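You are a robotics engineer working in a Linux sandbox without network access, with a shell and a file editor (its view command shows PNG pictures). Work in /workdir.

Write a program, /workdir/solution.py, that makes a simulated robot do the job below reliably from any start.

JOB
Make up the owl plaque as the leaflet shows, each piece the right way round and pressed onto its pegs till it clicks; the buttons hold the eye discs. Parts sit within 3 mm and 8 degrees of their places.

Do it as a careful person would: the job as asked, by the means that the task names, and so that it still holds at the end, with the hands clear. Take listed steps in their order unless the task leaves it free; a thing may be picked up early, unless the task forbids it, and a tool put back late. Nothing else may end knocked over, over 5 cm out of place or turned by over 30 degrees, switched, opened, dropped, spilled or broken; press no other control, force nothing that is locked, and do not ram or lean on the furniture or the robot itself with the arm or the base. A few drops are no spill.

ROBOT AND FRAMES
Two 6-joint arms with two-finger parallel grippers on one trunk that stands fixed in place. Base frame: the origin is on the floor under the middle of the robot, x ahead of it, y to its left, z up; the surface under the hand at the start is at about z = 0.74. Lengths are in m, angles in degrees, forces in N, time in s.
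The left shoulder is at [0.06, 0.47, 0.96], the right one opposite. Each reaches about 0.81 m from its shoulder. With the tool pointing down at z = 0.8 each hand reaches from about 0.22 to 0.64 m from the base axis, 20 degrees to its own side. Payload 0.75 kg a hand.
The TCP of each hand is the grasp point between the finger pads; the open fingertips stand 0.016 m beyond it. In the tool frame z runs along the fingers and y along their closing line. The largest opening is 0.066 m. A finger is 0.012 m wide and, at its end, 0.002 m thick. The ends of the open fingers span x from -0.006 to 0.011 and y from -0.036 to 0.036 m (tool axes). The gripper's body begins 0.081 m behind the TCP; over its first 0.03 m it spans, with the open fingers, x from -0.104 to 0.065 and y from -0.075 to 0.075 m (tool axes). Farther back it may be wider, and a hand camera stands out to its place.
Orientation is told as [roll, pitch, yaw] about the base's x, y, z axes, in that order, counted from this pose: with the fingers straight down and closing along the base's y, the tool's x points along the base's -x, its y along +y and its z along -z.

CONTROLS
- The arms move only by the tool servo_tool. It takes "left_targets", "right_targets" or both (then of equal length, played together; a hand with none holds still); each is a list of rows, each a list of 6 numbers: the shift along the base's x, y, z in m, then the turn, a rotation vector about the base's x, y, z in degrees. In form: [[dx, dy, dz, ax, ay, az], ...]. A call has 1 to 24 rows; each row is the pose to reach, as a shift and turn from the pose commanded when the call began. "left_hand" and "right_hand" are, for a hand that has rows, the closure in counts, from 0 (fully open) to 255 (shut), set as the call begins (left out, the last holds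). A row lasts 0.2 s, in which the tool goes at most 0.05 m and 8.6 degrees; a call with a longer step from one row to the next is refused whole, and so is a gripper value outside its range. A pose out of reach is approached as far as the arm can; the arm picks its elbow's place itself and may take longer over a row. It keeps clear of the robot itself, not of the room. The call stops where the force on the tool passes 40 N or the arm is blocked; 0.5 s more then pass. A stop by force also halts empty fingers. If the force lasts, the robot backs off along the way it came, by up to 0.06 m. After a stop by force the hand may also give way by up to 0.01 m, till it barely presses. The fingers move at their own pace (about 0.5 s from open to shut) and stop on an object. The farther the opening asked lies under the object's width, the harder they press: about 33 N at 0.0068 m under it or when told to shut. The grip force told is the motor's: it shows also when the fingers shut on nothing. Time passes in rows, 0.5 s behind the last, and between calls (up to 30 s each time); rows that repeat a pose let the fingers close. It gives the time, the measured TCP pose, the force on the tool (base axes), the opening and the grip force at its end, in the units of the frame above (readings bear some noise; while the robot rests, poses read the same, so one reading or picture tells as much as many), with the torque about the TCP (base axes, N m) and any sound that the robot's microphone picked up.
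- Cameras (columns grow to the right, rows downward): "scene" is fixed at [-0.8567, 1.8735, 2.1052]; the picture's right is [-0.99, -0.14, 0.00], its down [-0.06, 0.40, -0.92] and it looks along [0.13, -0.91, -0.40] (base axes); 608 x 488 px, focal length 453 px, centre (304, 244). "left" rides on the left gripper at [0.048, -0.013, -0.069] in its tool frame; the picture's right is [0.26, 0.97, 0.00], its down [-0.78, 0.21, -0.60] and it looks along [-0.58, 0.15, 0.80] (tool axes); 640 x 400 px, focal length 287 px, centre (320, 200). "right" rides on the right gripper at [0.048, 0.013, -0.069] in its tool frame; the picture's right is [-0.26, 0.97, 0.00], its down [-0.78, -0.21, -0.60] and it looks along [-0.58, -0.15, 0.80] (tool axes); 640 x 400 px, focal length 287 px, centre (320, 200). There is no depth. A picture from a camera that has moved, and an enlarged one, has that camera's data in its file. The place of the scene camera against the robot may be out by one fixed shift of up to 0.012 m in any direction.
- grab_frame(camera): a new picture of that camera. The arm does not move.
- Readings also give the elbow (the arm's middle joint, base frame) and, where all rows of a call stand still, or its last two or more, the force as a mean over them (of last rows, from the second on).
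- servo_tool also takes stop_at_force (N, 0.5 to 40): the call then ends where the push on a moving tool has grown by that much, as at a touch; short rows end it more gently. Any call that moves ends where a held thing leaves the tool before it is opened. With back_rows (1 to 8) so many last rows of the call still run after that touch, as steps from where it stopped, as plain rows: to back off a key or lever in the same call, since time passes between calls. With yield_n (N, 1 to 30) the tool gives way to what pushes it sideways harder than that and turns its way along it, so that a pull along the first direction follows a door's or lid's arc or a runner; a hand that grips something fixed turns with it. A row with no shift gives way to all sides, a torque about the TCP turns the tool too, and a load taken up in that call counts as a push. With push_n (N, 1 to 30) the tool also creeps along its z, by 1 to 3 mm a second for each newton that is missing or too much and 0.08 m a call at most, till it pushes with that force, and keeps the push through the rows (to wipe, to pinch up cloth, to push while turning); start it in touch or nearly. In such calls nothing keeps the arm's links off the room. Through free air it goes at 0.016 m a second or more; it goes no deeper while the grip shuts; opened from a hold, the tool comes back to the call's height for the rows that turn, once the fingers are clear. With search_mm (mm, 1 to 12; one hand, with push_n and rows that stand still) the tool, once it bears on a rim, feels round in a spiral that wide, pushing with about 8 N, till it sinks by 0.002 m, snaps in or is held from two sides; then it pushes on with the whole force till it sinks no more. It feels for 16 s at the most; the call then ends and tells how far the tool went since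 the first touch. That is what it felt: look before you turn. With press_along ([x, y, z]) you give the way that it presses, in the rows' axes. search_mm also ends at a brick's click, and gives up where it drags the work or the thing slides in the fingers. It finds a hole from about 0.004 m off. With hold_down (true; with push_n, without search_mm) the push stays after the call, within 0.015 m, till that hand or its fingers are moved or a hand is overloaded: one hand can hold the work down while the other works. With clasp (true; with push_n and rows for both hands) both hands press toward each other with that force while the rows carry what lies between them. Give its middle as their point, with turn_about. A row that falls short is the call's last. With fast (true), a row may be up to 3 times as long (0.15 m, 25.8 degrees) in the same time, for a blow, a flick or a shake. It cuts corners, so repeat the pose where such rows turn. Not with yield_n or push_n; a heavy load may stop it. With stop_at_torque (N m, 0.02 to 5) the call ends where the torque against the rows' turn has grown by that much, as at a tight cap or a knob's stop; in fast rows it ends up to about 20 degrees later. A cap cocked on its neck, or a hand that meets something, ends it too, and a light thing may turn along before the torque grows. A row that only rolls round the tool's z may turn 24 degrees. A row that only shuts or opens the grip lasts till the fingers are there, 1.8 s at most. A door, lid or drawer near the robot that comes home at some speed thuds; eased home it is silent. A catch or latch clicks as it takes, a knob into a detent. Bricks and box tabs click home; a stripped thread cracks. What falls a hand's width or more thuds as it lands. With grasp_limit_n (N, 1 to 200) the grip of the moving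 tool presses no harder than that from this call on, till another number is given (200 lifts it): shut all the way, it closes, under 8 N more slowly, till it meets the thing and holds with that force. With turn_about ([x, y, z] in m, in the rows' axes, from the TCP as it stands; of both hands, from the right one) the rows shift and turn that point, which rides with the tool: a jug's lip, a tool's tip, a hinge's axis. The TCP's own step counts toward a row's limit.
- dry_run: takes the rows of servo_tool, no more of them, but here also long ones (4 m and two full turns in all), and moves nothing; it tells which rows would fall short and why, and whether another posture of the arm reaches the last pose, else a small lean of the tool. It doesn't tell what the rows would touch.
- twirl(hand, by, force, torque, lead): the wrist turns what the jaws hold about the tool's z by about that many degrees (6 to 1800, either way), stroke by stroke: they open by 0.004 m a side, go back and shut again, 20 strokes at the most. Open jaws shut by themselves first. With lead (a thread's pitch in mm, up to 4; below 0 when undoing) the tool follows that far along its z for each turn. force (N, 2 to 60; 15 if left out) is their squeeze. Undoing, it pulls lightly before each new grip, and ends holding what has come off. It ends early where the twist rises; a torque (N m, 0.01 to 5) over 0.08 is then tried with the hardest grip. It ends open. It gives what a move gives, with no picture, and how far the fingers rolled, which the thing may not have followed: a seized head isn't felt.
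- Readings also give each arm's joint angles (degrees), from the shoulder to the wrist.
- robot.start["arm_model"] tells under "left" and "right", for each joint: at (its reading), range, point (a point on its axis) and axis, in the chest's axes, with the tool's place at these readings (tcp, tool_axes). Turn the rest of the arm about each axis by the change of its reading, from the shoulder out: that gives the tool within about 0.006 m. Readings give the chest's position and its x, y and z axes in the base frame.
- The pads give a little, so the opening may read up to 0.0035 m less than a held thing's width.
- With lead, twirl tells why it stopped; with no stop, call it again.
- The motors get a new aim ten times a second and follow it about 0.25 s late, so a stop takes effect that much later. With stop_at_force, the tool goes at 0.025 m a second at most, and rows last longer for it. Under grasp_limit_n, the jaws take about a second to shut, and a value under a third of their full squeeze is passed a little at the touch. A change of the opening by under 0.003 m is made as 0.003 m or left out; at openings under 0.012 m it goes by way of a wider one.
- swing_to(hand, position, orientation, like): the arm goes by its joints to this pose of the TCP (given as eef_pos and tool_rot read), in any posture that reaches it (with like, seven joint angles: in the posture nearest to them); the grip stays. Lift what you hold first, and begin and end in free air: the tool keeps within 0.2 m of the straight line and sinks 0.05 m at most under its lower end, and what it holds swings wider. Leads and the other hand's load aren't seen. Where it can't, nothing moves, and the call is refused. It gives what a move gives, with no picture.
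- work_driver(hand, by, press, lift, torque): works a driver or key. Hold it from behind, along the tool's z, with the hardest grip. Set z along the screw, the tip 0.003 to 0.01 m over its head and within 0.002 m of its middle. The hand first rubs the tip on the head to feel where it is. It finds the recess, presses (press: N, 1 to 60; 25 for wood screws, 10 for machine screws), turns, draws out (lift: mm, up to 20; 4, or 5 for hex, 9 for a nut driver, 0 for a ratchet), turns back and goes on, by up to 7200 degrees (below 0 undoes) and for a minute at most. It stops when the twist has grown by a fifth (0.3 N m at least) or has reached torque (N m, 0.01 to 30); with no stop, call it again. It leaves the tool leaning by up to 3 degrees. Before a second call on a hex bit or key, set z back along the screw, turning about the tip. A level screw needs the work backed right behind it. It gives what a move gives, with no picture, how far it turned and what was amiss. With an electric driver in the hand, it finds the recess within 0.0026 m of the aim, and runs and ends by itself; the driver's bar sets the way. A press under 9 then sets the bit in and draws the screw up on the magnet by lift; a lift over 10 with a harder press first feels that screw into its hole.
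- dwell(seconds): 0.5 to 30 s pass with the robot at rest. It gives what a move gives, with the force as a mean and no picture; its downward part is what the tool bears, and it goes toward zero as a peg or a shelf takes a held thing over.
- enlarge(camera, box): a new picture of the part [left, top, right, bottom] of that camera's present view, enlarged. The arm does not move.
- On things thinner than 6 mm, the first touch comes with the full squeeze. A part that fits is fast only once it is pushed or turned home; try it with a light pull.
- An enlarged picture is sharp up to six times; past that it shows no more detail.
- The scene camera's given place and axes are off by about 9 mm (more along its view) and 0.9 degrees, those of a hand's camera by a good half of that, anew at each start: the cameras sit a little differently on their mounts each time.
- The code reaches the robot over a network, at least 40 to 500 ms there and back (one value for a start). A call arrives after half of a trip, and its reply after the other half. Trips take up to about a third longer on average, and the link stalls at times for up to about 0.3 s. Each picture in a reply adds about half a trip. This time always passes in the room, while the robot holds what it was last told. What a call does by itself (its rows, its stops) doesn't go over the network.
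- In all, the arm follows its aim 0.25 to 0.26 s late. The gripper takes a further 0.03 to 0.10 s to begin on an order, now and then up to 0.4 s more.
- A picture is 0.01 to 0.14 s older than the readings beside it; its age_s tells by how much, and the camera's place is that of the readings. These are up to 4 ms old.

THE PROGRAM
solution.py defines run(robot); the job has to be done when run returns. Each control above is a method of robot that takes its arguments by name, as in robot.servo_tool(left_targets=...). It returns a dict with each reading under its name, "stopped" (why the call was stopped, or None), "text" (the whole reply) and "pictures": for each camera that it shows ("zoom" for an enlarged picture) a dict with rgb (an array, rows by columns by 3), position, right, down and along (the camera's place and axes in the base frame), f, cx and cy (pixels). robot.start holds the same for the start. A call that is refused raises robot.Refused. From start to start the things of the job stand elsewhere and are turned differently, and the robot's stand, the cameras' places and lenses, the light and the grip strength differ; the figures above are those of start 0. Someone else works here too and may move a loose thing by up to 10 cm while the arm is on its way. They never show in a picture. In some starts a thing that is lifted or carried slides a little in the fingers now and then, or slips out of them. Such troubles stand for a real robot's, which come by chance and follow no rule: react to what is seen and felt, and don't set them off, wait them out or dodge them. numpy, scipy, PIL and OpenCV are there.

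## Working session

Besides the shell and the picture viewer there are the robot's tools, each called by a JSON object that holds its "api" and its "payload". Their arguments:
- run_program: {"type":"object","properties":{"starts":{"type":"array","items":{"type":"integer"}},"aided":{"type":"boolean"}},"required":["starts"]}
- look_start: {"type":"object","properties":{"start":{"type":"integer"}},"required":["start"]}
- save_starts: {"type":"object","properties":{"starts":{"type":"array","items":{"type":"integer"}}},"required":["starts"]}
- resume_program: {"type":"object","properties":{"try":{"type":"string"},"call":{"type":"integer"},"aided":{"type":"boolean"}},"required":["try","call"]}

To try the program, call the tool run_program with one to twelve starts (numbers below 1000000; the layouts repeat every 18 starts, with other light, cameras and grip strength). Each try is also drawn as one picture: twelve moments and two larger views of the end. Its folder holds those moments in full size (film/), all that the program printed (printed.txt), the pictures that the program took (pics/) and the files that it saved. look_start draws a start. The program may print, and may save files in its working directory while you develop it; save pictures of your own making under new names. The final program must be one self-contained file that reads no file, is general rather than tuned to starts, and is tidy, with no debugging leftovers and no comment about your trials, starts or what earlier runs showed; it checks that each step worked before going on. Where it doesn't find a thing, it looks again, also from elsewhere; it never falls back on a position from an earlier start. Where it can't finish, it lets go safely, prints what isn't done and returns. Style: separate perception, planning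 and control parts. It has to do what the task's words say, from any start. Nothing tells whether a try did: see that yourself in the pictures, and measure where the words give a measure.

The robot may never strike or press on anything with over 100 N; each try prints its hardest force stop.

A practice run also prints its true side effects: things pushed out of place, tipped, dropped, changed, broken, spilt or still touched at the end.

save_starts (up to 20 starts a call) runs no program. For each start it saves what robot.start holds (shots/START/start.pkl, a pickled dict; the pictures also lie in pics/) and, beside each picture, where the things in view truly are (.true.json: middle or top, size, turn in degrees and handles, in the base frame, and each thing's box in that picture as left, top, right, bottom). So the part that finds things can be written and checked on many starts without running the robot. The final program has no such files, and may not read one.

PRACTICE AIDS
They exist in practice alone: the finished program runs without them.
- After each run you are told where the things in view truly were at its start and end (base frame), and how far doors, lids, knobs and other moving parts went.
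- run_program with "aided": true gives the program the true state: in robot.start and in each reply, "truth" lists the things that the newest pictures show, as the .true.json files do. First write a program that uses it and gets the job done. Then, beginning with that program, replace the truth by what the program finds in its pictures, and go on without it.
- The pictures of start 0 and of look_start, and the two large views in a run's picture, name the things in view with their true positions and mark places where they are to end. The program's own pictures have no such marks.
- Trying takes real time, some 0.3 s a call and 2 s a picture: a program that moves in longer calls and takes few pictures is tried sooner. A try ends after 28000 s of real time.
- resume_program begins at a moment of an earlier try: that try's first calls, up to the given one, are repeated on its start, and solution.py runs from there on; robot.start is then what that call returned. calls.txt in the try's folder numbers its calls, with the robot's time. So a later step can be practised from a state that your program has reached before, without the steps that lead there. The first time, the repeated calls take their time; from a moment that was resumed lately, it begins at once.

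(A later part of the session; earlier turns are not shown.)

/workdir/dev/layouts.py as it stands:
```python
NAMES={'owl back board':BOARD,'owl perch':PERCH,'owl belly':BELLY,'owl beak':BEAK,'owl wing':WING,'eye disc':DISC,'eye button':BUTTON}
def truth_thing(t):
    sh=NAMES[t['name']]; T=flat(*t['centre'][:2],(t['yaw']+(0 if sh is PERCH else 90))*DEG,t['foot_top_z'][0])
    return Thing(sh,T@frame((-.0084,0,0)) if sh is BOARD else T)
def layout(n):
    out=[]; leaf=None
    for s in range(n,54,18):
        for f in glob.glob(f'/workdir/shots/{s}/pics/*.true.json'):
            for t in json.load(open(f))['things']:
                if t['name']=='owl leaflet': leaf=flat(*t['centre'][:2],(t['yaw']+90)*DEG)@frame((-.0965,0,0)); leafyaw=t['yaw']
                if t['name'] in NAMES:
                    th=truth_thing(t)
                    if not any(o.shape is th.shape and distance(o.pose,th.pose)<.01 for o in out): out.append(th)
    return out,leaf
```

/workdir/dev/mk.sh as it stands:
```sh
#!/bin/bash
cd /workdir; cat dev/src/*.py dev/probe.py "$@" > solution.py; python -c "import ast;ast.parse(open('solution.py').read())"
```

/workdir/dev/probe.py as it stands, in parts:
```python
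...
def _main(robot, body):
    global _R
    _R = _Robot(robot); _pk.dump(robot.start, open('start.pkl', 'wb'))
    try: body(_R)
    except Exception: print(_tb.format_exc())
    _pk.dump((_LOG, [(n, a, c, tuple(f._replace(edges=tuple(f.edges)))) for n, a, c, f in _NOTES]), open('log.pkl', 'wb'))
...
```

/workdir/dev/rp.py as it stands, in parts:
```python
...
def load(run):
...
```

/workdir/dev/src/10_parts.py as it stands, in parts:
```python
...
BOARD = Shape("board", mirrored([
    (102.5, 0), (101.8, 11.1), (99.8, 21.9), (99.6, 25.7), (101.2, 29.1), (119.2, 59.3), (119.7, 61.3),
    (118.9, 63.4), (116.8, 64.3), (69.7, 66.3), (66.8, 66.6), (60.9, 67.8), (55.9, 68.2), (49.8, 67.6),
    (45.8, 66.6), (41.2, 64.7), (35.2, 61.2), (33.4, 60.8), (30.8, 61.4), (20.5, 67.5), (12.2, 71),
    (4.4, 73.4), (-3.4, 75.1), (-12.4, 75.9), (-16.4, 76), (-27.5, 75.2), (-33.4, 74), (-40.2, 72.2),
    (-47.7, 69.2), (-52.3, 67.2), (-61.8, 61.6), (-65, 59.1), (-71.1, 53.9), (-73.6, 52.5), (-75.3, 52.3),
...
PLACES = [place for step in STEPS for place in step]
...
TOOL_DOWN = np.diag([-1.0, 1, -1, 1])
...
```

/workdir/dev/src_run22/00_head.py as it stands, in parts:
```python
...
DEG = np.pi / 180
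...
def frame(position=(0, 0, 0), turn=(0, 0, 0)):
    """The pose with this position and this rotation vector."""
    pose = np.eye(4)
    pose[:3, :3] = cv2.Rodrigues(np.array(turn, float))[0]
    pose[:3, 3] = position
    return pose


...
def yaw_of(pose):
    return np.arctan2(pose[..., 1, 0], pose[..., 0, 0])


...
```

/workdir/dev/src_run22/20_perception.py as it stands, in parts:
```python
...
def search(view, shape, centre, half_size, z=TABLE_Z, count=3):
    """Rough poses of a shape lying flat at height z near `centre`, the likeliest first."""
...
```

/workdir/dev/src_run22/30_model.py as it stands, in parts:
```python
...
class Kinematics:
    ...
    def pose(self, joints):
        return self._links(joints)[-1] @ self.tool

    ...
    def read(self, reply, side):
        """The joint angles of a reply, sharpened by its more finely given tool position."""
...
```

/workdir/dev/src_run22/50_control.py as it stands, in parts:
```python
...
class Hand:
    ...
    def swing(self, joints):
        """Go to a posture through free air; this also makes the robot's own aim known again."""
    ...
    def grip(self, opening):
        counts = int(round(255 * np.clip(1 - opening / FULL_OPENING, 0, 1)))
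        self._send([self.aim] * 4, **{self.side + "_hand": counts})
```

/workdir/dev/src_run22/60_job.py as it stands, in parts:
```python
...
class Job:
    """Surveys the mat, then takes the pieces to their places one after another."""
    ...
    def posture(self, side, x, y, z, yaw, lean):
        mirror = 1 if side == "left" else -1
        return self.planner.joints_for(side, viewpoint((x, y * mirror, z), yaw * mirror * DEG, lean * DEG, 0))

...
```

View /workdir/start0/pics/000_scene.png

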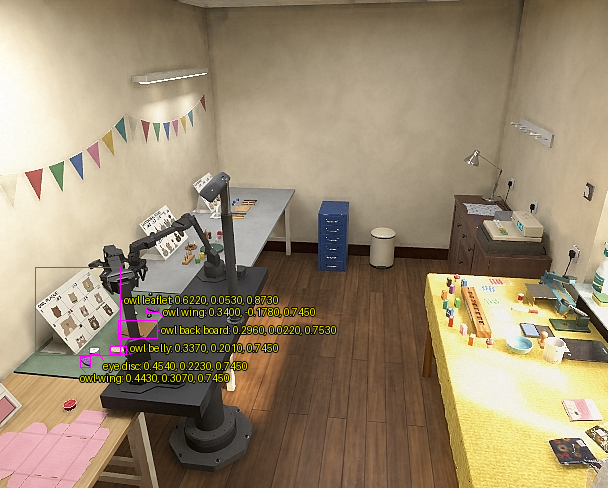

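```bash
cd /workdir; cat dev/dv.py; cat > /tmp/t12.py <<'E'
exec(open('dev/dv.py').read()); exec(open('dev/layouts.py').read())
for n in range(18):
    things,leaf=layout(n)
    board=[t for t in things if t.shape is BOARD][0]
    print(n,'board %.3f %.3f %.0f'%(*board.pose[:2,3],yaw_of(board.pose)/DEG),'perch place %.3f %.3f'%tuple((board.pose@PLACES[0].pose)[:2,3]),'leaf %.3f %.3f'%tuple(leaf[:2,3]), ' '.join('%s(%.2f,%.2f,%.0f)'%(t.shape.name[-4:],*t.pose[:2,3],yaw_of(t.pose)/DEG) for t in things if t is not board))
E
python /tmp/t12.py; grep -E "^0.0 " runs/025_start0/printed.txt | cut -c1-420 | head -30
```

```text
import glob, pickle, json, time, sys, os
for _f in sorted(glob.glob('/workdir/dev/src/*.py')): exec(compile(open(_f).read(),_f,'exec'))
from PIL import Image
np.set_printoptions(precision=2,suppress=True,linewidth=190)
def campose(p):
    T=np.eye(4); T[:3,:3]=Rotation.from_matrix(np.array([p['right'],p['down'],p['along']]).T).as_matrix(); T[:3,3]=p['position']; return T
def toolpose(o,h):
    T=np.eye(4); T[:3,:3]=Rotation.from_euler('xyz',o[h+'_tool_rot'],degrees=True).as_matrix()@np.diag([-1.,1,-1]); T[:3,3]=o[h+'_eef_pos']; return T
def sheet(ims,cols,path='/tmp/v/a.png',scale=1):
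    h=max(i.shape[0] for i in ims); w=max(i.shape[1] for i in ims); rows=-(-len(ims)//cols)
    S=np.zeros((rows*h,cols*w,3),np.uint8)
    for j,a in enumerate(ims): S[(j//cols)*h:(j//cols)*h+a.shape[0],(j%cols)*w:(j%cols)*w+a.shape[1]]=a
    if scale!=1: S=cv2.resize(S,None,fx=scale,fy=scale,interpolation=cv2.INTER_AREA if scale<1 else cv2.INTER_CUBIC)
    Image.fromarray(S).save(path)
def draw(view,fits,k=1,mask=True):
    im=np.clip(view.image*view.mat-8,0,255); im=(255*(im/255)**.8).astype(np.uint8)
    if mask: im[cv2.morphologyEx(view.hidden,cv2.MORPH_GRADIENT,np.ones((2,2)))>0]=(0,0,255)
    im=cv2.resize(im,None,fx=k,fy=k,interpolation=cv2.INTER_CUBIC)
    for f in fits:
        if len(f.edges.points)==0: continue
        w=f.edges.weights/max(f.edges.weights.max(),1e-9)
        for p,a in zip(view.project(apply(f.pose,f.edges.points)),w):
            cv2.circle(im,tuple(int(v) for v in (p*k-.5)*16),16,(0,255,255) if a>.5 else (255,0,0),-1,cv2.LINE_AA,4)
    return im
0 board 0.288 0.023 -9 perch place 0.199 0.037 leaf 0.526 0.051 disc(0.45,0.22,6) disc(0.43,-0.11,101) elly(0.34,0.20,6) wing(0.44,0.31,-37) wing(0.34,-0.18,166) tton(0.43,-0.34,10) tton(0.33,-0.11,-132) erch(0.25,-0.19,-82)
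1 board 0.331 0.161 161 perch place 0.416 0.132 leaf 0.535 0.052 disc(0.31,0.37,-101) disc(0.33,-0.05,-113) erch(0.25,-0.24,155) beak(0.49,0.16,125) wing(0.47,0.36,-167) wing(0.38,-0.21,-46) tton(0.54,-0.21,55) tton(0.41,0.02,-39) elly(0.23,-0.09,-56)
2 board 0.347 -0.014 170 perch place 0.436 -0.030 leaf 0.586 -0.030 disc(0.46,0.27,-73) disc(0.52,-0.16,-165) erch(0.37,-0.25,-121) elly(0.45,0.15,-76) beak(0.33,0.17,-97) wing(0.55,0.21,-93) wing(0.36,-0.35,8) tton(0.64,-0.28,-72) tton(0.54,-0.05,-43)
3 board 0.372 0.012 0 perch place 0.282 0.012 leaf 0.586 0.020 disc(0.35,0.26,-28) disc(0.29,-0.27,143) erch(0.38,-0.18,29) elly(0.38,0.16,-51) beak(0.51,0.13,-87) wing(0.46,0.29,-152) wing(0.50,-0.30,118) tton(0.54,-0.14,89) tton(0.53,-0.03,-89)
4 board 0.391 0.047 -11 perch place 0.302 0.064 leaf 0.623 0.075 disc(0.57,-0.09,89) disc(0.48,-0.14,84) erch(0.65,-0.25,24) elly(0.35,0.19,167) beak(0.54,0.23,-80) wing(0.46,0.22,95) wing(0.42,-0.18,83) tton(0.30,-0.28,42) tton(0.53,-0.22,50)
5 board 0.310 0.038 11 perch place 0.221 0.021 leaf 0.524 0.088 disc(0.41,0.24,-52) disc(0.24,-0.15,-146) erch(0.33,-0.20,-66) elly(0.31,0.26,31) beak(0.49,0.27,-178) wing(0.39,0.35,174) wing(0.49,-0.22,98) tton(0.24,-0.24,131) tton(0.48,-0.06,-136)
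6 board 0.487 -0.121 8 perch place 0.398 -0.134 leaf 0.635 -0.130 disc(0.60,0.20,57) disc(0.52,-0.31,-23) erch(0.38,-0.29,131) elly(0.48,0.19,99) beak(0.41,0.06,26) wing(0.35,0.17,100) wing(0.41,-0.40,-44) tton(0.58,-0.32,-28) tton(0.61,-0.42,-119)
7 board 0.367 -0.071 4 perch place 0.277 -0.077 leaf 0.557 -0.093 disc(0.58,0.22,-137) disc(0.42,-0.25,95) erch(0.27,-0.34,124) elly(0.38,0.09,66) beak(0.50,0.08,-112) wing(0.41,0.18,-174) wing(0.43,-0.32,-166) tton(0.36,-0.29,-5) tton(0.48,-0.24,5)
8 board 0.438 -0.030 0 perch place 0.348 -0.030 leaf 0.607 -0.074 disc(0.46,-0.17,-33) disc(0.49,-0.35,-102) erch(0.34,-0.24,-51) elly(0.36,0.12,41) beak(0.38,0.25,65) wing(0.47,0.20,111) wing(0.42,-0.38,83) tton(0.37,-0.15,20) tton(0.44,-0.27,78)
9 board 0.331 -0.001 -10 perch place 0.242 0.015 leaf 0.529 0.118 disc(0.45,0.15,130) disc(0.32,-0.20,-119) erch(0.28,-0.31,-163) elly(0.33,0.21,-173) beak(0.39,0.31,-108) wing(0.46,0.21,180) wing(0.52,-0.25,-172) tton(0.50,0.02,73) tton(0.54,-0.17,-52)
10 board 0.388 -0.130 0 perch place 0.298 -0.130 leaf 0.586 -0.130 disc(0.45,0.07,-31) disc(0.29,-0.44,59) erch(0.48,-0.37,-171) wing(0.59,0.15,-127) wing(0.29,-0.27,-160) tton(0.39,-0.26,172) tton(0.47,-0.25,151) elly(0.26,0.06,122)
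11 board 0.418 -0.025 -165 perch place 0.505 -0.002 leaf 0.635 -0.080 disc(0.58,-0.23,170) disc(0.33,-0.25,-67) erch(0.38,-0.38,50) elly(0.48,0.21,174) beak(0.40,0.23,-143) wing(0.57,0.14,103) wing(0.49,-0.29,-69) tton(0.58,-0.09,60) tton(0.41,-0.26,6)
12 board 0.353 -0.097 9 perch place 0.264 -0.111 leaf 0.572 -0.075 disc(0.45,0.06,-175) disc(0.45,-0.24,34) erch(0.28,-0.37,72) elly(0.35,0.12,-141) beak(0.51,0.04,102) wing(0.48,0.20,57) wing(0.49,-0.36,-58) tton(0.37,-0.36,76) tton(0.53,-0.08,105)
13 board 0.391 -0.109 -159 perch place 0.475 -0.077 leaf 0.535 -0.130 disc(0.44,0.04,-23) disc(0.38,-0.36,-116) erch(0.30,-0.41,73) elly(0.27,0.07,29) beak(0.30,0.16,54) wing(0.42,0.14,-34) wing(0.47,-0.33,98) tton(0.38,-0.45,34)
14 board 0.408 0.054 4 perch place 0.318 0.048 leaf 0.586 0.070 disc(0.35,0.33,-105) disc(0.34,-0.25,61) erch(0.41,-0.12,83) elly(0.59,0.35,-116) beak(0.40,0.24,-118) wing(0.47,0.21,104) wing(0.66,-0.23,163) tton(0.49,-0.14,-22) tton(0.48,-0.21,84)
15 board 0.295 -0.157 8 perch place 0.206 -0.170 leaf 0.514 -0.197 disc(0.29,0.14,-162) disc(0.37,-0.33,53) elly(0.40,0.02,-78) beak(0.56,0.08,-177) wing(0.28,0.04,11) wing(0.39,-0.46,179) tton(0.38,-0.39,50) erch(0.23,-0.35,-105) tton(0.29,-0.45,101)
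16 board 0.388 -0.067 -177 perch place 0.478 -0.062 leaf 0.532 -0.101 disc(0.27,0.24,-119) disc(0.35,-0.20,-171) elly(0.31,0.10,-87) beak(0.40,0.14,-173) wing(0.48,0.20,-35) wing(0.36,-0.40,-130) tton(0.56,-0.39,-37) tton(0.47,-0.24,-156) erch(0.22,-0.37,-73)
17 board 0.348 0.046 -15 perch place 0.261 0.069 leaf 0.521 -0.032 disc(0.51,-0.32,148) erch(0.42,-0.11,-14) elly(0.34,0.24,59) beak(0.43,0.31,-59) wing(0.53,0.32,-146) wing(0.23,-0.17,37) tton(0.26,-0.30,76) disc(0.23,0.22,-27)
0.0 0 0 right hand would fall short: row 14, 15, 16, 17, 18, 19, 20, 21, 22, 23 (row 14: the arm would meet the robot's body; short by 0.006 m and 0.0 degrees; no clear posture reaches the last pose from here)
0.0 0 -16 right hand would fall short: row 8, 9, 10, 11, 12, 13, 14, 15, 16, 17, 18, 19, 20, 21, 22, 23 (row 8: the arm would meet the robot's body; short by 0.004 m and 0.0 degrees; no clear posture reaches the last pose from here)
0.0 0 16 right hand would fall short: row 16, 17, 18, 19, 20, 21, 22, 23 (row 16: the arm would meet the robot's body; short by 0.012 m and 0.0 degrees; no clear posture reaches the last pose from here)
0.0 45 0 right hand would fall short: row 11, 12, 13, 14, 15, 16, 17, 18, 19, 20, 21, 22, 23 (row 11: the arm would meet the robot's body; short by 0.01 m and 0.0 degrees; no clear posture reaches the last pose from here)
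0.0 45 -16 right hand would fall short: row 9, 10, 11, 12, 13, 14, 15, 16, 17, 18, 19, 20, 21, 22, 23 (row 9: the arm would meet the robot's body; short by 0.004 m and 0.0 degrees; no clear posture reaches the last pose from here)
0.0 45 16 right hand would fall short: row 12, 13, 14, 15, 16, 17, 18, 19, 20, 21, 22, 23 (row 12: the arm would meet the robot's body; short by 0.01 m and 0.0 degrees; no clear posture reaches the last pose from here)
0.0 90 0 right hand would fall short: row 11, 12, 13, 14, 15, 16, 17, 18, 19, 20, 21, 22, 23 (row 11: the arm would meet the robot's body; short by 0.009 m and 0.0 degrees; no clear posture reaches the last pose from here)
0.0 90 -16 right hand would fall short: row 10, 11, 12, 13, 14, 15, 16, 17, 18, 19, 20, 21, 22, 23 (row 10: the arm would meet the robot's body; short by 0.01 m and 0.0 degrees; no clear posture reaches the last pose from here)
0.0 90 16 right hand would fall short: row 10, 11, 12, 13, 14, 15, 16, 17, 18, 19, 20, 21, 22, 23 (row 10: the arm would meet the robot's body; short by 0.01 m and 0.0 degrees; no clear posture reaches the last pose from here)
0.0 135 0 right hand would fall short: row 1, 2, 3, 4, 5, 6, 7, 8, 9, 10, 11, 12, 13, 14, 15, 16, 17, 18, 19, 20, 21, 22, 23 (row 1: joint 6 at its end (1 is at the shoulder); short by 0.022 m and 18.0 degrees; no clear posture reaches the last pose from here)
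0.0 135 -16 right hand would fall short: row 1, 2, 3, 4, 5, 6, 7, 8, 9, 10, 11, 12, 13, 14, 15, 16, 17, 18, 19, 20, 21, 22, 23 (row 1: joint 6 at its end (1 is at the shoulder); short by 0.022 m and 18.0 degrees; no clear posture reaches the last pose from here)
0.0 135 16 right hand would fall short: row 1, 2, 3, 4, 5, 6, 7, 8, 9, 10, 11, 12, 13, 14, 15, 16, 17, 18, 19, 20, 21, 22, 23 (row 1: joint 6 at its end (1 is at the shoulder); short by 0.024 m and 20.0 degrees; no clear posture reaches the last pose from here)
0.0 180 0 right hand would fall short: row 14, 15, 16, 17, 18, 19, 20, 21, 22, 23 (row 14: the arm would meet the robot's body; short by 0.005 m and 0.0 degrees; no clear posture reaches the last pose from here)
0.0 180 -16 right hand would fall short: row 16, 17, 18, 19, 20, 21, 22, 23 (row 16: the arm would meet the robot's body; short by 0.01 m and 0.0 degrees; no clear posture reaches the last pose from here)
0.0 180 16 right hand would fall short: row 1, 2, 3, 4, 5, 6, 7, 8, 9, 10, 11, 12, 13, 14, 15, 16, 17, 18, 19, 20, 21, 22, 23 (row 1: joint 6 at its end (1 is at the shoulder); short by 0.063 m and 69.0 degrees; no clear posture reaches the last pose from here)
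0.0 -45 0 right hand would fall short: row 11, 12, 13, 14, 15, 16, 17, 18, 19, 20, 21, 22, 23 (row 11: the arm would meet the robot's body; short by 0.01 m and 0.0 degrees; no clear posture reaches the last pose from here)
0.0 -45 -16 right hand would fall short: row 9, 10, 11, 12, 13, 14, 15, 16, 17, 18, 19, 20, 21, 22, 23 (row 9: the arm would meet the robot's body; short by 0.004 m and 0.0 degrees; no clear posture reaches the last pose from here)
0.0 -45 16 right hand would fall short: row 12, 13, 14, 15, 16, 17, 18, 19, 20, 21, 22, 23 (row 12: the arm would meet the robot's body; short by 0.01 m and 0.0 degrees; no clear posture reaches the last pose from here)
0.0 -90 0 right hand would fall short: row 11, 12, 13, 14, 15, 16, 17, 18, 19, 20, 21, 22, 23 (row 11: the arm would meet the robot's body; short by 0.009 m and 0.0 degrees; no clear posture reaches the last pose from here)
0.0 -90 -16 right hand would fall short: row 10, 11, 12, 13, 14, 15, 16, 17, 18, 19, 20, 21, 22, 23 (row 10: the arm would meet the robot's body; short by 0.01 m and 0.0 degrees; no clear posture reaches the last pose from here)
0.0 -90 16 right hand would fall short: row 10, 11, 12, 13, 14, 15, 16, 17, 18, 19, 20, 21, 22, 23 (row 10: the arm would meet the robot's body; short by 0.011 m and 0.0 degrees; no clear posture reaches the last pose from here)
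0.0 -135 0 right hand would fall short: row 11, 12, 13, 14, 15, 16, 17, 18, 19, 20, 21, 22, 23 (row 11: the arm would meet the robot's body; short by 0.009 m and 0.0 degrees; no clear posture reaches the last pose from here)
0.0 -135 -16 right hand would fall short: row 12, 13, 14, 15, 16, 17, 18, 19, 20, 21, 22, 23 (row 12: the arm would meet the robot's body; short by 0.009 m and 0.0 degrees; no clear posture reaches the last pose from here)
0.0 -135 16 right hand would fall short: row 7, 8, 9, 10, 11, 12, 13, 14, 15, 16, 17, 18, 19, 20, 21, 22, 23 (row 7: the arm would meet the robot's body; short by 0.01 m and 0.0 degrees; no clear posture reaches the last pose from here)
```

```bash
cd /workdir; cat > dev/x8.py <<'E'
import re
def _body(robot):
    job = Job(robot); out = []
    side = 'right'
    hand = job.hands[side]; job.hand = hand
    def probe(y, z, yaw, tilt, roll=0):
        start = hand.arm.pose(hand.aim); lo, hi = 0.05, 0.33; why = ''
        for n in range(2):
            xs = np.linspace(hi, lo, 22)
            tools = np.array([frame((x, y, z), (0, 0, yaw * DEG)) @ frame(turn=(roll * DEG, 0, 0)) @ frame(turn=(0, tilt * DEG, 0)) @ TOOL_DOWN for x in np.r_[0.33, xs]])
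            rows = np.array([np.r_[t[:3, 3] - start[:3, 3], Rotation.from_matrix(t[:3, :3] @ start[:3, :3].T).as_rotvec() / DEG] for t in tools])
            txt = robot._r.dry_run(**{side + '_targets': rows.tolist()})['text']
            m = re.search(r'\(row (\d+): ([^;]*);', txt)
            if not m: return np.nan if n == 0 else lo, 'free'
            k = int(m.group(1)) - 2; why = m.group(2)
            if k < 1: return np.nan, why
            hi, lo = xs[k - 1], xs[k]
        return hi, why
    def show(tag, **k):
        r = probe(**k); out.append((tag, k, r)); print(tag, k, '%.4f' % r[0], r[1][:30])
    hand.swing(job.posture(side, 0.33, 0.1, 0.9, 0, 0))
    for tag, opening in (('open', 0.066), ('shut', 0.015)):
        hand.grip(opening)
        for yaw in (90, 0):
            for z in (0.75, 0.76, 0.77, 0.78, 0.80, 0.82, 0.84, 0.86, 0.88, 0.92, 0.98):
                show(tag, y=-0.05, z=z, yaw=yaw, tilt=0)
        for yaw in (15, 30, 45, 60, 75, 105, 120, 135, 150, 165, -30, -60, -90):
            show(tag, y=-0.05, z=0.77, yaw=yaw, tilt=0)
        for yaw in (90, 0):
            for tilt in (-40, -32, -24, -16, -8, 8, 16, 24, 32, 40):
                show(tag, y=-0.05, z=0.77, yaw=yaw, tilt=tilt)
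        for roll in (-10, -5, 5, 10):
            show(tag, y=-0.05, z=0.77, yaw=90, tilt=0, roll=roll)
    for y in (0.1, 0.0, -0.15, -0.25, -0.35, -0.45, -0.55):
        show('shut', y=y, z=0.77, yaw=90, tilt=0); show('shut', y=y, z=0.95, yaw=0, tilt=0)
    _pk.dump(out, open('map.pkl', 'wb'))
def run(robot): _main(robot, _body)
E
dev/mk.sh dev/x8.py; python - <<'E'
import pickle
for n in range(0,54,5):
    s=pickle.load(open(f'/workdir/shots/{n}/start.pkl','rb')); print(n,s['chest position'])
E
```

```text
0 [0.0001, 0.0001, 0.96]
5 [0.0001, 0.0, 0.9601]
10 [0.0001, -0.0001, 0.96]
15 [0.0001, -0.0, 0.9599]
20 [0.0, 0.0001, 0.9601]
25 [0.0001, 0.0, 0.9599]
30 [0.0001, -0.0001, 0.9601]
35 [-0.0001, -0.0001, 0.9601]
40 [0.0, 0.0001, 0.96]
45 [0.0, -0.0001, 0.9601]
50 [0.0001, 0.0001, 0.96]
```

{"api": "run_program", "payload": {"starts": [0]}}

```text
start 0: the program ran to its end; ended at 58 s after 242 calls; force stops 0; side effects: none; picture: runs/026_start0/film.png
truly, at the start (base frame, m): owl back board middle [0.296, 0.022, 0.753], turned -99.0 degrees; eye disc middle [0.454, 0.223, 0.745], turned -84.0 degrees; eye disc middle [0.427, -0.113, 0.745], turned 11.0 degrees; owl belly middle [0.337, 0.201, 0.745], turned -84.0 degrees; owl wing middle [0.443, 0.307, 0.745], turned -127.0 degrees; owl wing middle [0.34, -0.178, 0.745], turned 76.0 degrees; eye button middle [0.428, -0.336, 0.745], turned -80.0 degrees; eye button middle [0.326, -0.109, 0.745], turned 138.0 degrees; owl leaflet middle [0.622, 0.053, 0.873], turned -89.0 degrees
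truly, at the end (base frame, m): owl back board middle [0.296, 0.022, 0.753], turned -99.0 degrees; eye disc middle [0.454, 0.223, 0.745], turned -84.0 degrees; eye disc middle [0.427, -0.113, 0.745], turned 11.0 degrees; owl perch middle [0.246, -0.194, 0.745], turned -82.0 degrees; owl belly middle [0.337, 0.201, 0.745], turned -84.0 degrees; owl wing middle [0.443, 0.307, 0.745], turned -127.0 degrees; owl wing middle [0.34, -0.178, 0.745], turned 76.0 degrees; eye button middle [0.428, -0.336, 0.745], turned -80.0 degrees; eye button middle [0.326, -0.109, 0.745], turned 138.0 degrees; owl leaflet middle [0.622, 0.053, 0.873], turned -89.0 degrees
t': 32} 0.2506 the arm would meet the robot's
shut {'y': -0.05, 'z': 0.77, 'yaw': 90, 'tilt': 40} nan joint 2 at its end (1 is at th
shut {'y': -0.05, 'z': 0.77, 'yaw': 0, 'tilt': -40} 0.2779 the arm would meet the robot's
shut {'y': -0.05, 'z': 0.77, 'yaw': 0, 'tilt': -32} 0.2735 the arm would meet the robot's
shut {'y': -0.05, 'z': 0.77, 'yaw': 0, 'tilt': -24} 0.2684 the arm would meet the robot's
shut {'y': -0.05, 'z': 0.77, 'yaw': 0, 'tilt': -16} 0.2602 the arm would meet the robot's
shut {'y': -0.05, 'z': 0.77, 'yaw': 0, 'tilt': -8} 0.2430 the arm would meet the robot's
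shut {'y': -0.05, 'z': 0.77, 'yaw': 0, 'tilt': 8} 0.1960 the arm would meet the robot's
shut {'y': -0.05, 'z': 0.77, 'yaw': 0, 'tilt': 16} 0.1884 the arm would meet the robot's
shut {'y': -0.05, 'z': 0.77, 'yaw': 0, 'tilt': 24} 0.1865 the arm would meet the robot's
shut {'y': -0.05, 'z': 0.77, 'yaw': 0, 'tilt': 32} 0.1871 the arm would meet the robot's
shut {'y': -0.05, 'z': 0.77, 'yaw': 0, 'tilt': 40} 0.1878 the arm would meet the robot's
shut {'y': -0.05, 'z': 0.77, 'yaw': 90, 'tilt': 0, 'roll': -10} 0.2627 the arm would meet the robot's
shut {'y': -0.05, 'z': 0.77, 'yaw': 90, 'tilt': 0, 'roll': -5} 0.2538 the arm would meet the robot's
shut {'y': -0.05, 'z': 0.77, 'yaw': 90, 'tilt': 0, 'roll': 5} 0.2049 the arm would meet the robot's
shut {'y': -0.05, 'z': 0.77, 'yaw': 90, 'tilt': 0, 'roll': 10} 0.2005 the arm would meet the robot's
shut {'y': 0.1, 'z': 0.77, 'yaw': 90, 'tilt': 0} nan joint 2 at its end (1 is at th
shut {'y': 0.1, 'z': 0.95, 'yaw': 0, 'tilt': 0} nan the arm is stretched
shut {'y': 0.0, 'z': 0.77, 'yaw': 90, 'tilt': 0} 0.2094 the arm would meet the robot's
shut {'y': 0.0, 'z': 0.95, 'yaw': 0, 'tilt': 0} nan free
shut {'y': -0.15, 'z': 0.77, 'yaw': 90, 'tilt': 0} 0.2094 the arm would meet the robot's
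shut {'y': -0.15, 'z': 0.95, 'yaw': 0, 'tilt': 0} nan free
shut {'y': -0.25, 'z': 0.77, 'yaw': 90, 'tilt': 0} 0.2094 the arm would meet the robot's
shut {'y': -0.25, 'z': 0.95, 'yaw': 0, 'tilt': 0} nan free
shut {'y': -0.35, 'z': 0.77, 'yaw': 90, 'tilt': 0} 0.2094 the arm would meet the robot's
shut {'y': -0.35, 'z': 0.95, 'yaw': 0, 'tilt': 0} nan free
shut {'y': -0.45, 'z': 0.77, 'yaw': 90, 'tilt': 0} 0.2417 the arm would meet the robot's
shut {'y': -0.45, 'z': 0.95, 'yaw': 0, 'tilt': 0} 0.1294 the arm would meet the robot's
shut {'y': -0.55, 'z': 0.77, 'yaw': 90, 'tilt': 0} 0.2348 the arm would meet the robot's
shut {'y': -0.55, 'z': 0.95, 'yaw': 0, 'tilt': 0} nan free
```

```bash
cd /workdir; sed -e "s/the arm would meet the robot's/B/" runs/026_start0/printed.txt | tr -d "'{}" | cut -c1-90
```

```text
[2] grip 0.066 -> 0.066 0.0
open y: -0.05, z: 0.75, yaw: 90, tilt: 0 0.2506 B
open y: -0.05, z: 0.76, yaw: 90, tilt: 0 0.2500 free
open y: -0.05, z: 0.77, yaw: 90, tilt: 0 0.2354 B
open y: -0.05, z: 0.78, yaw: 90, tilt: 0 0.2354 B
open y: -0.05, z: 0.8, yaw: 90, tilt: 0 0.2316 B
open y: -0.05, z: 0.82, yaw: 90, tilt: 0 0.2233 free
open y: -0.05, z: 0.84, yaw: 90, tilt: 0 0.2144 B
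open y: -0.05, z: 0.86, yaw: 90, tilt: 0 nan free
open y: -0.05, z: 0.88, yaw: 90, tilt: 0 nan free
open y: -0.05, z: 0.92, yaw: 90, tilt: 0 nan free
open y: -0.05, z: 0.98, yaw: 90, tilt: 0 nan free
open y: -0.05, z: 0.75, yaw: 0, tilt: 0 0.2398 B
open y: -0.05, z: 0.76, yaw: 0, tilt: 0 0.2348 B
open y: -0.05, z: 0.77, yaw: 0, tilt: 0 0.2030 B
open y: -0.05, z: 0.78, yaw: 0, tilt: 0 0.2030 B
open y: -0.05, z: 0.8, yaw: 0, tilt: 0 0.1941 B
open y: -0.05, z: 0.82, yaw: 0, tilt: 0 0.1897 B
open y: -0.05, z: 0.84, yaw: 0, tilt: 0 0.1859 B
open y: -0.05, z: 0.86, yaw: 0, tilt: 0 nan free
open y: -0.05, z: 0.88, yaw: 0, tilt: 0 nan free
open y: -0.05, z: 0.92, yaw: 0, tilt: 0 nan free
open y: -0.05, z: 0.98, yaw: 0, tilt: 0 nan free
open y: -0.05, z: 0.77, yaw: 15, tilt: 0 0.2170 B
open y: -0.05, z: 0.77, yaw: 30, tilt: 0 0.2284 B
open y: -0.05, z: 0.77, yaw: 45, tilt: 0 0.2367 B
open y: -0.05, z: 0.77, yaw: 60, tilt: 0 0.2405 B
open y: -0.05, z: 0.77, yaw: 75, tilt: 0 0.2398 B
open y: -0.05, z: 0.77, yaw: 105, tilt: 0 0.2392 B
open y: -0.05, z: 0.77, yaw: 120, tilt: 0 0.2398 B
open y: -0.05, z: 0.77, yaw: 135, tilt: 0 0.2367 B
open y: -0.05, z: 0.77, yaw: 150, tilt: 0 0.2278 B
open y: -0.05, z: 0.77, yaw: 165, tilt: 0 0.2163 B
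open y: -0.05, z: 0.77, yaw: -30, tilt: 0 0.2284 B
open y: -0.05, z: 0.77, yaw: -60, tilt: 0 0.2398 B
open y: -0.05, z: 0.77, yaw: -90, tilt: 0 0.2354 B
open y: -0.05, z: 0.77, yaw: 90, tilt: -40 0.2506 B
open y: -0.05, z: 0.77, yaw: 90, tilt: -32 0.2506 B
open y: -0.05, z: 0.77, yaw: 90, tilt: -24 0.2494 B
open y: -0.05, z: 0.77, yaw: 90, tilt: -16 0.2462 B
open y: -0.05, z: 0.77, yaw: 90, tilt: -8 0.2354 B
open y: -0.05, z: 0.77, yaw: 90, tilt: 8 0.2354 B
open y: -0.05, z: 0.77, yaw: 90, tilt: 16 0.2487 B
open y: -0.05, z: 0.77, yaw: 90, tilt: 24 0.2506 B
open y: -0.05, z: 0.77, yaw: 90, tilt: 32 0.2506 B
open y: -0.05, z: 0.77, yaw: 90, tilt: 40 nan joint 2 at its end (1 is at th
open y: -0.05, z: 0.77, yaw: 0, tilt: -40 0.2779 B
open y: -0.05, z: 0.77, yaw: 0, tilt: -32 0.2735 B
open y: -0.05, z: 0.77, yaw: 0, tilt: -24 0.2684 B
open y: -0.05, z: 0.77, yaw: 0, tilt: -16 0.2602 B
open y: -0.05, z: 0.77, yaw: 0, tilt: -8 0.2430 B
open y: -0.05, z: 0.77, yaw: 0, tilt: 8 0.1960 B
open y: -0.05, z: 0.77, yaw: 0, tilt: 16 0.1884 B
open y: -0.05, z: 0.77, yaw: 0, tilt: 24 0.1865 B
open y: -0.05, z: 0.77, yaw: 0, tilt: 32 0.1871 B
open y: -0.05, z: 0.77, yaw: 0, tilt: 40 0.1878 B
open y: -0.05, z: 0.77, yaw: 90, tilt: 0, roll: -10 0.2627 B
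open y: -0.05, z: 0.77, yaw: 90, tilt: 0, roll: -5 0.2538 B
open y: -0.05, z: 0.77, yaw: 90, tilt: 0, roll: 5 0.2303 B
open y: -0.05, z: 0.77, yaw: 90, tilt: 0, roll: 10 0.2259 B
[3] grip 0.015 -> 0.0149 0.1
shut y: -0.05, z: 0.75, yaw: 90, tilt: 0 0.2506 B
shut y: -0.05, z: 0.76, yaw: 90, tilt: 0 0.2500 free
shut y: -0.05, z: 0.77, yaw: 90, tilt: 0 0.2094 B
shut y: -0.05, z: 0.78, yaw: 90, tilt: 0 0.2094 B
shut y: -0.05, z: 0.8, yaw: 90, tilt: 0 0.2056 B
shut y: -0.05, z: 0.82, yaw: 90, tilt: 0 0.1979 B
shut y: -0.05, z: 0.84, yaw: 90, tilt: 0 0.1890 B
shut y: -0.05, z: 0.86, yaw: 90, tilt: 0 nan free
shut y: -0.05, z: 0.88, yaw: 90, tilt: 0 nan free
shut y: -0.05, z: 0.92, yaw: 90, tilt: 0 nan free
shut y: -0.05, z: 0.98, yaw: 90, tilt: 0 nan free
shut y: -0.05, z: 0.75, yaw: 0, tilt: 0 0.2398 B
shut y: -0.05, z: 0.76, yaw: 0, tilt: 0 0.2348 B
shut y: -0.05, z: 0.77, yaw: 0, tilt: 0 0.2030 B
shut y: -0.05, z: 0.78, yaw: 0, tilt: 0 0.2030 B
shut y: -0.05, z: 0.8, yaw: 0, tilt: 0 0.1941 B
shut y: -0.05, z: 0.82, yaw: 0, tilt: 0 0.1897 B
shut y: -0.05, z: 0.84, yaw: 0, tilt: 0 0.1859 B
shut y: -0.05, z: 0.86, yaw: 0, tilt: 0 nan free
shut y: -0.05, z: 0.88, yaw: 0, tilt: 0 nan free
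shut y: -0.05, z: 0.92, yaw: 0, tilt: 0 nan free
shut y: -0.05, z: 0.98, yaw: 0, tilt: 0 nan free
shut y: -0.05, z: 0.77, yaw: 15, tilt: 0 0.2106 B
shut y: -0.05, z: 0.77, yaw: 30, tilt: 0 0.2157 B
shut y: -0.05, z: 0.77, yaw: 45, tilt: 0 0.2189 B
shut y: -0.05, z: 0.77, yaw: 60, tilt: 0 0.2183 B
shut y: -0.05, z: 0.77, yaw: 75, tilt: 0 0.2151 B
shut y: -0.05, z: 0.77, yaw: 105, tilt: 0 0.2144 B
shut y: -0.05, z: 0.77, yaw: 120, tilt: 0 0.2176 B
shut y: -0.05, z: 0.77, yaw: 135, tilt: 0 0.2176 B
shut y: -0.05, z: 0.77, yaw: 150, tilt: 0 0.2151 B
shut y: -0.05, z: 0.77, yaw: 165, tilt: 0 nan B
shut y: -0.05, z: 0.77, yaw: -30, tilt: 0 0.2157 B
shut y: -0.05, z: 0.77, yaw: -60, tilt: 0 0.2183 B
shut y: -0.05, z: 0.77, yaw: -90, tilt: 0 0.2094 B
shut y: -0.05, z: 0.77, yaw: 90, tilt: -40 0.2506 B
shut y: -0.05, z: 0.77, yaw: 90, tilt: -32 0.2506 B
shut y: -0.05, z: 0.77, yaw: 90, tilt: -24 0.2494 B
shut y: -0.05, z: 0.77, yaw: 90, tilt: -16 0.2462 B
shut y: -0.05, z: 0.77, yaw: 90, tilt: -8 0.2094 B
shut y: -0.05, z: 0.77, yaw: 90, tilt: 8 0.2094 B
shut y: -0.05, z: 0.77, yaw: 90, tilt: 16 0.2487 B
shut y: -0.05, z: 0.77, yaw: 90, tilt: 24 0.2506 B
shut y: -0.05, z: 0.77, yaw: 90, tilt: 32 0.2506 B
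shut y: -0.05, z: 0.77, yaw: 90, tilt: 40 nan joint 2 at its end (1 is at th
shut y: -0.05, z: 0.77, yaw: 0, tilt: -40 0.2779 B
shut y: -0.05, z: 0.77, yaw: 0, tilt: -32 0.2735 B
shut y: -0.05, z: 0.77, yaw: 0, tilt: -24 0.2684 B
shut y: -0.05, z: 0.77, yaw: 0, tilt: -16 0.2602 B
shut y: -0.05, z: 0.77, yaw: 0, tilt: -8 0.2430 B
shut y: -0.05, z: 0.77, yaw: 0, tilt: 8 0.1960 B
shut y: -0.05, z: 0.77, yaw: 0, tilt: 16 0.1884 B
shut y: -0.05, z: 0.77, yaw: 0, tilt: 24 0.1865 B
shut y: -0.05, z: 0.77, yaw: 0, tilt: 32 0.1871 B
shut y: -0.05, z: 0.77, yaw: 0, tilt: 40 0.1878 B
shut y: -0.05, z: 0.77, yaw: 90, tilt: 0, roll: -10 0.2627 B
shut y: -0.05, z: 0.77, yaw: 90, tilt: 0, roll: -5 0.2538 B
shut y: -0.05, z: 0.77, yaw: 90, tilt: 0, roll: 5 0.2049 B
shut y: -0.05, z: 0.77, yaw: 90, tilt: 0, roll: 10 0.2005 B
shut y: 0.1, z: 0.77, yaw: 90, tilt: 0 nan joint 2 at its end (1 is at th
shut y: 0.1, z: 0.95, yaw: 0, tilt: 0 nan the arm is stretched
shut y: 0.0, z: 0.77, yaw: 90, tilt: 0 0.2094 B
shut y: 0.0, z: 0.95, yaw: 0, tilt: 0 nan free
shut y: -0.15, z: 0.77, yaw: 90, tilt: 0 0.2094 B
shut y: -0.15, z: 0.95, yaw: 0, tilt: 0 nan free
shut y: -0.25, z: 0.77, yaw: 90, tilt: 0 0.2094 B
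shut y: -0.25, z: 0.95, yaw: 0, tilt: 0 nan free
shut y: -0.35, z: 0.77, yaw: 90, tilt: 0 0.2094 B
shut y: -0.35, z: 0.95, yaw: 0, tilt: 0 nan free
shut y: -0.45, z: 0.77, yaw: 90, tilt: 0 0.2417 B
shut y: -0.45, z: 0.95, yaw: 0, tilt: 0 0.1294 B
shut y: -0.55, z: 0.77, yaw: 90, tilt: 0 0.2348 B
shut y: -0.55, z: 0.95, yaw: 0, tilt: 0 nan free
```

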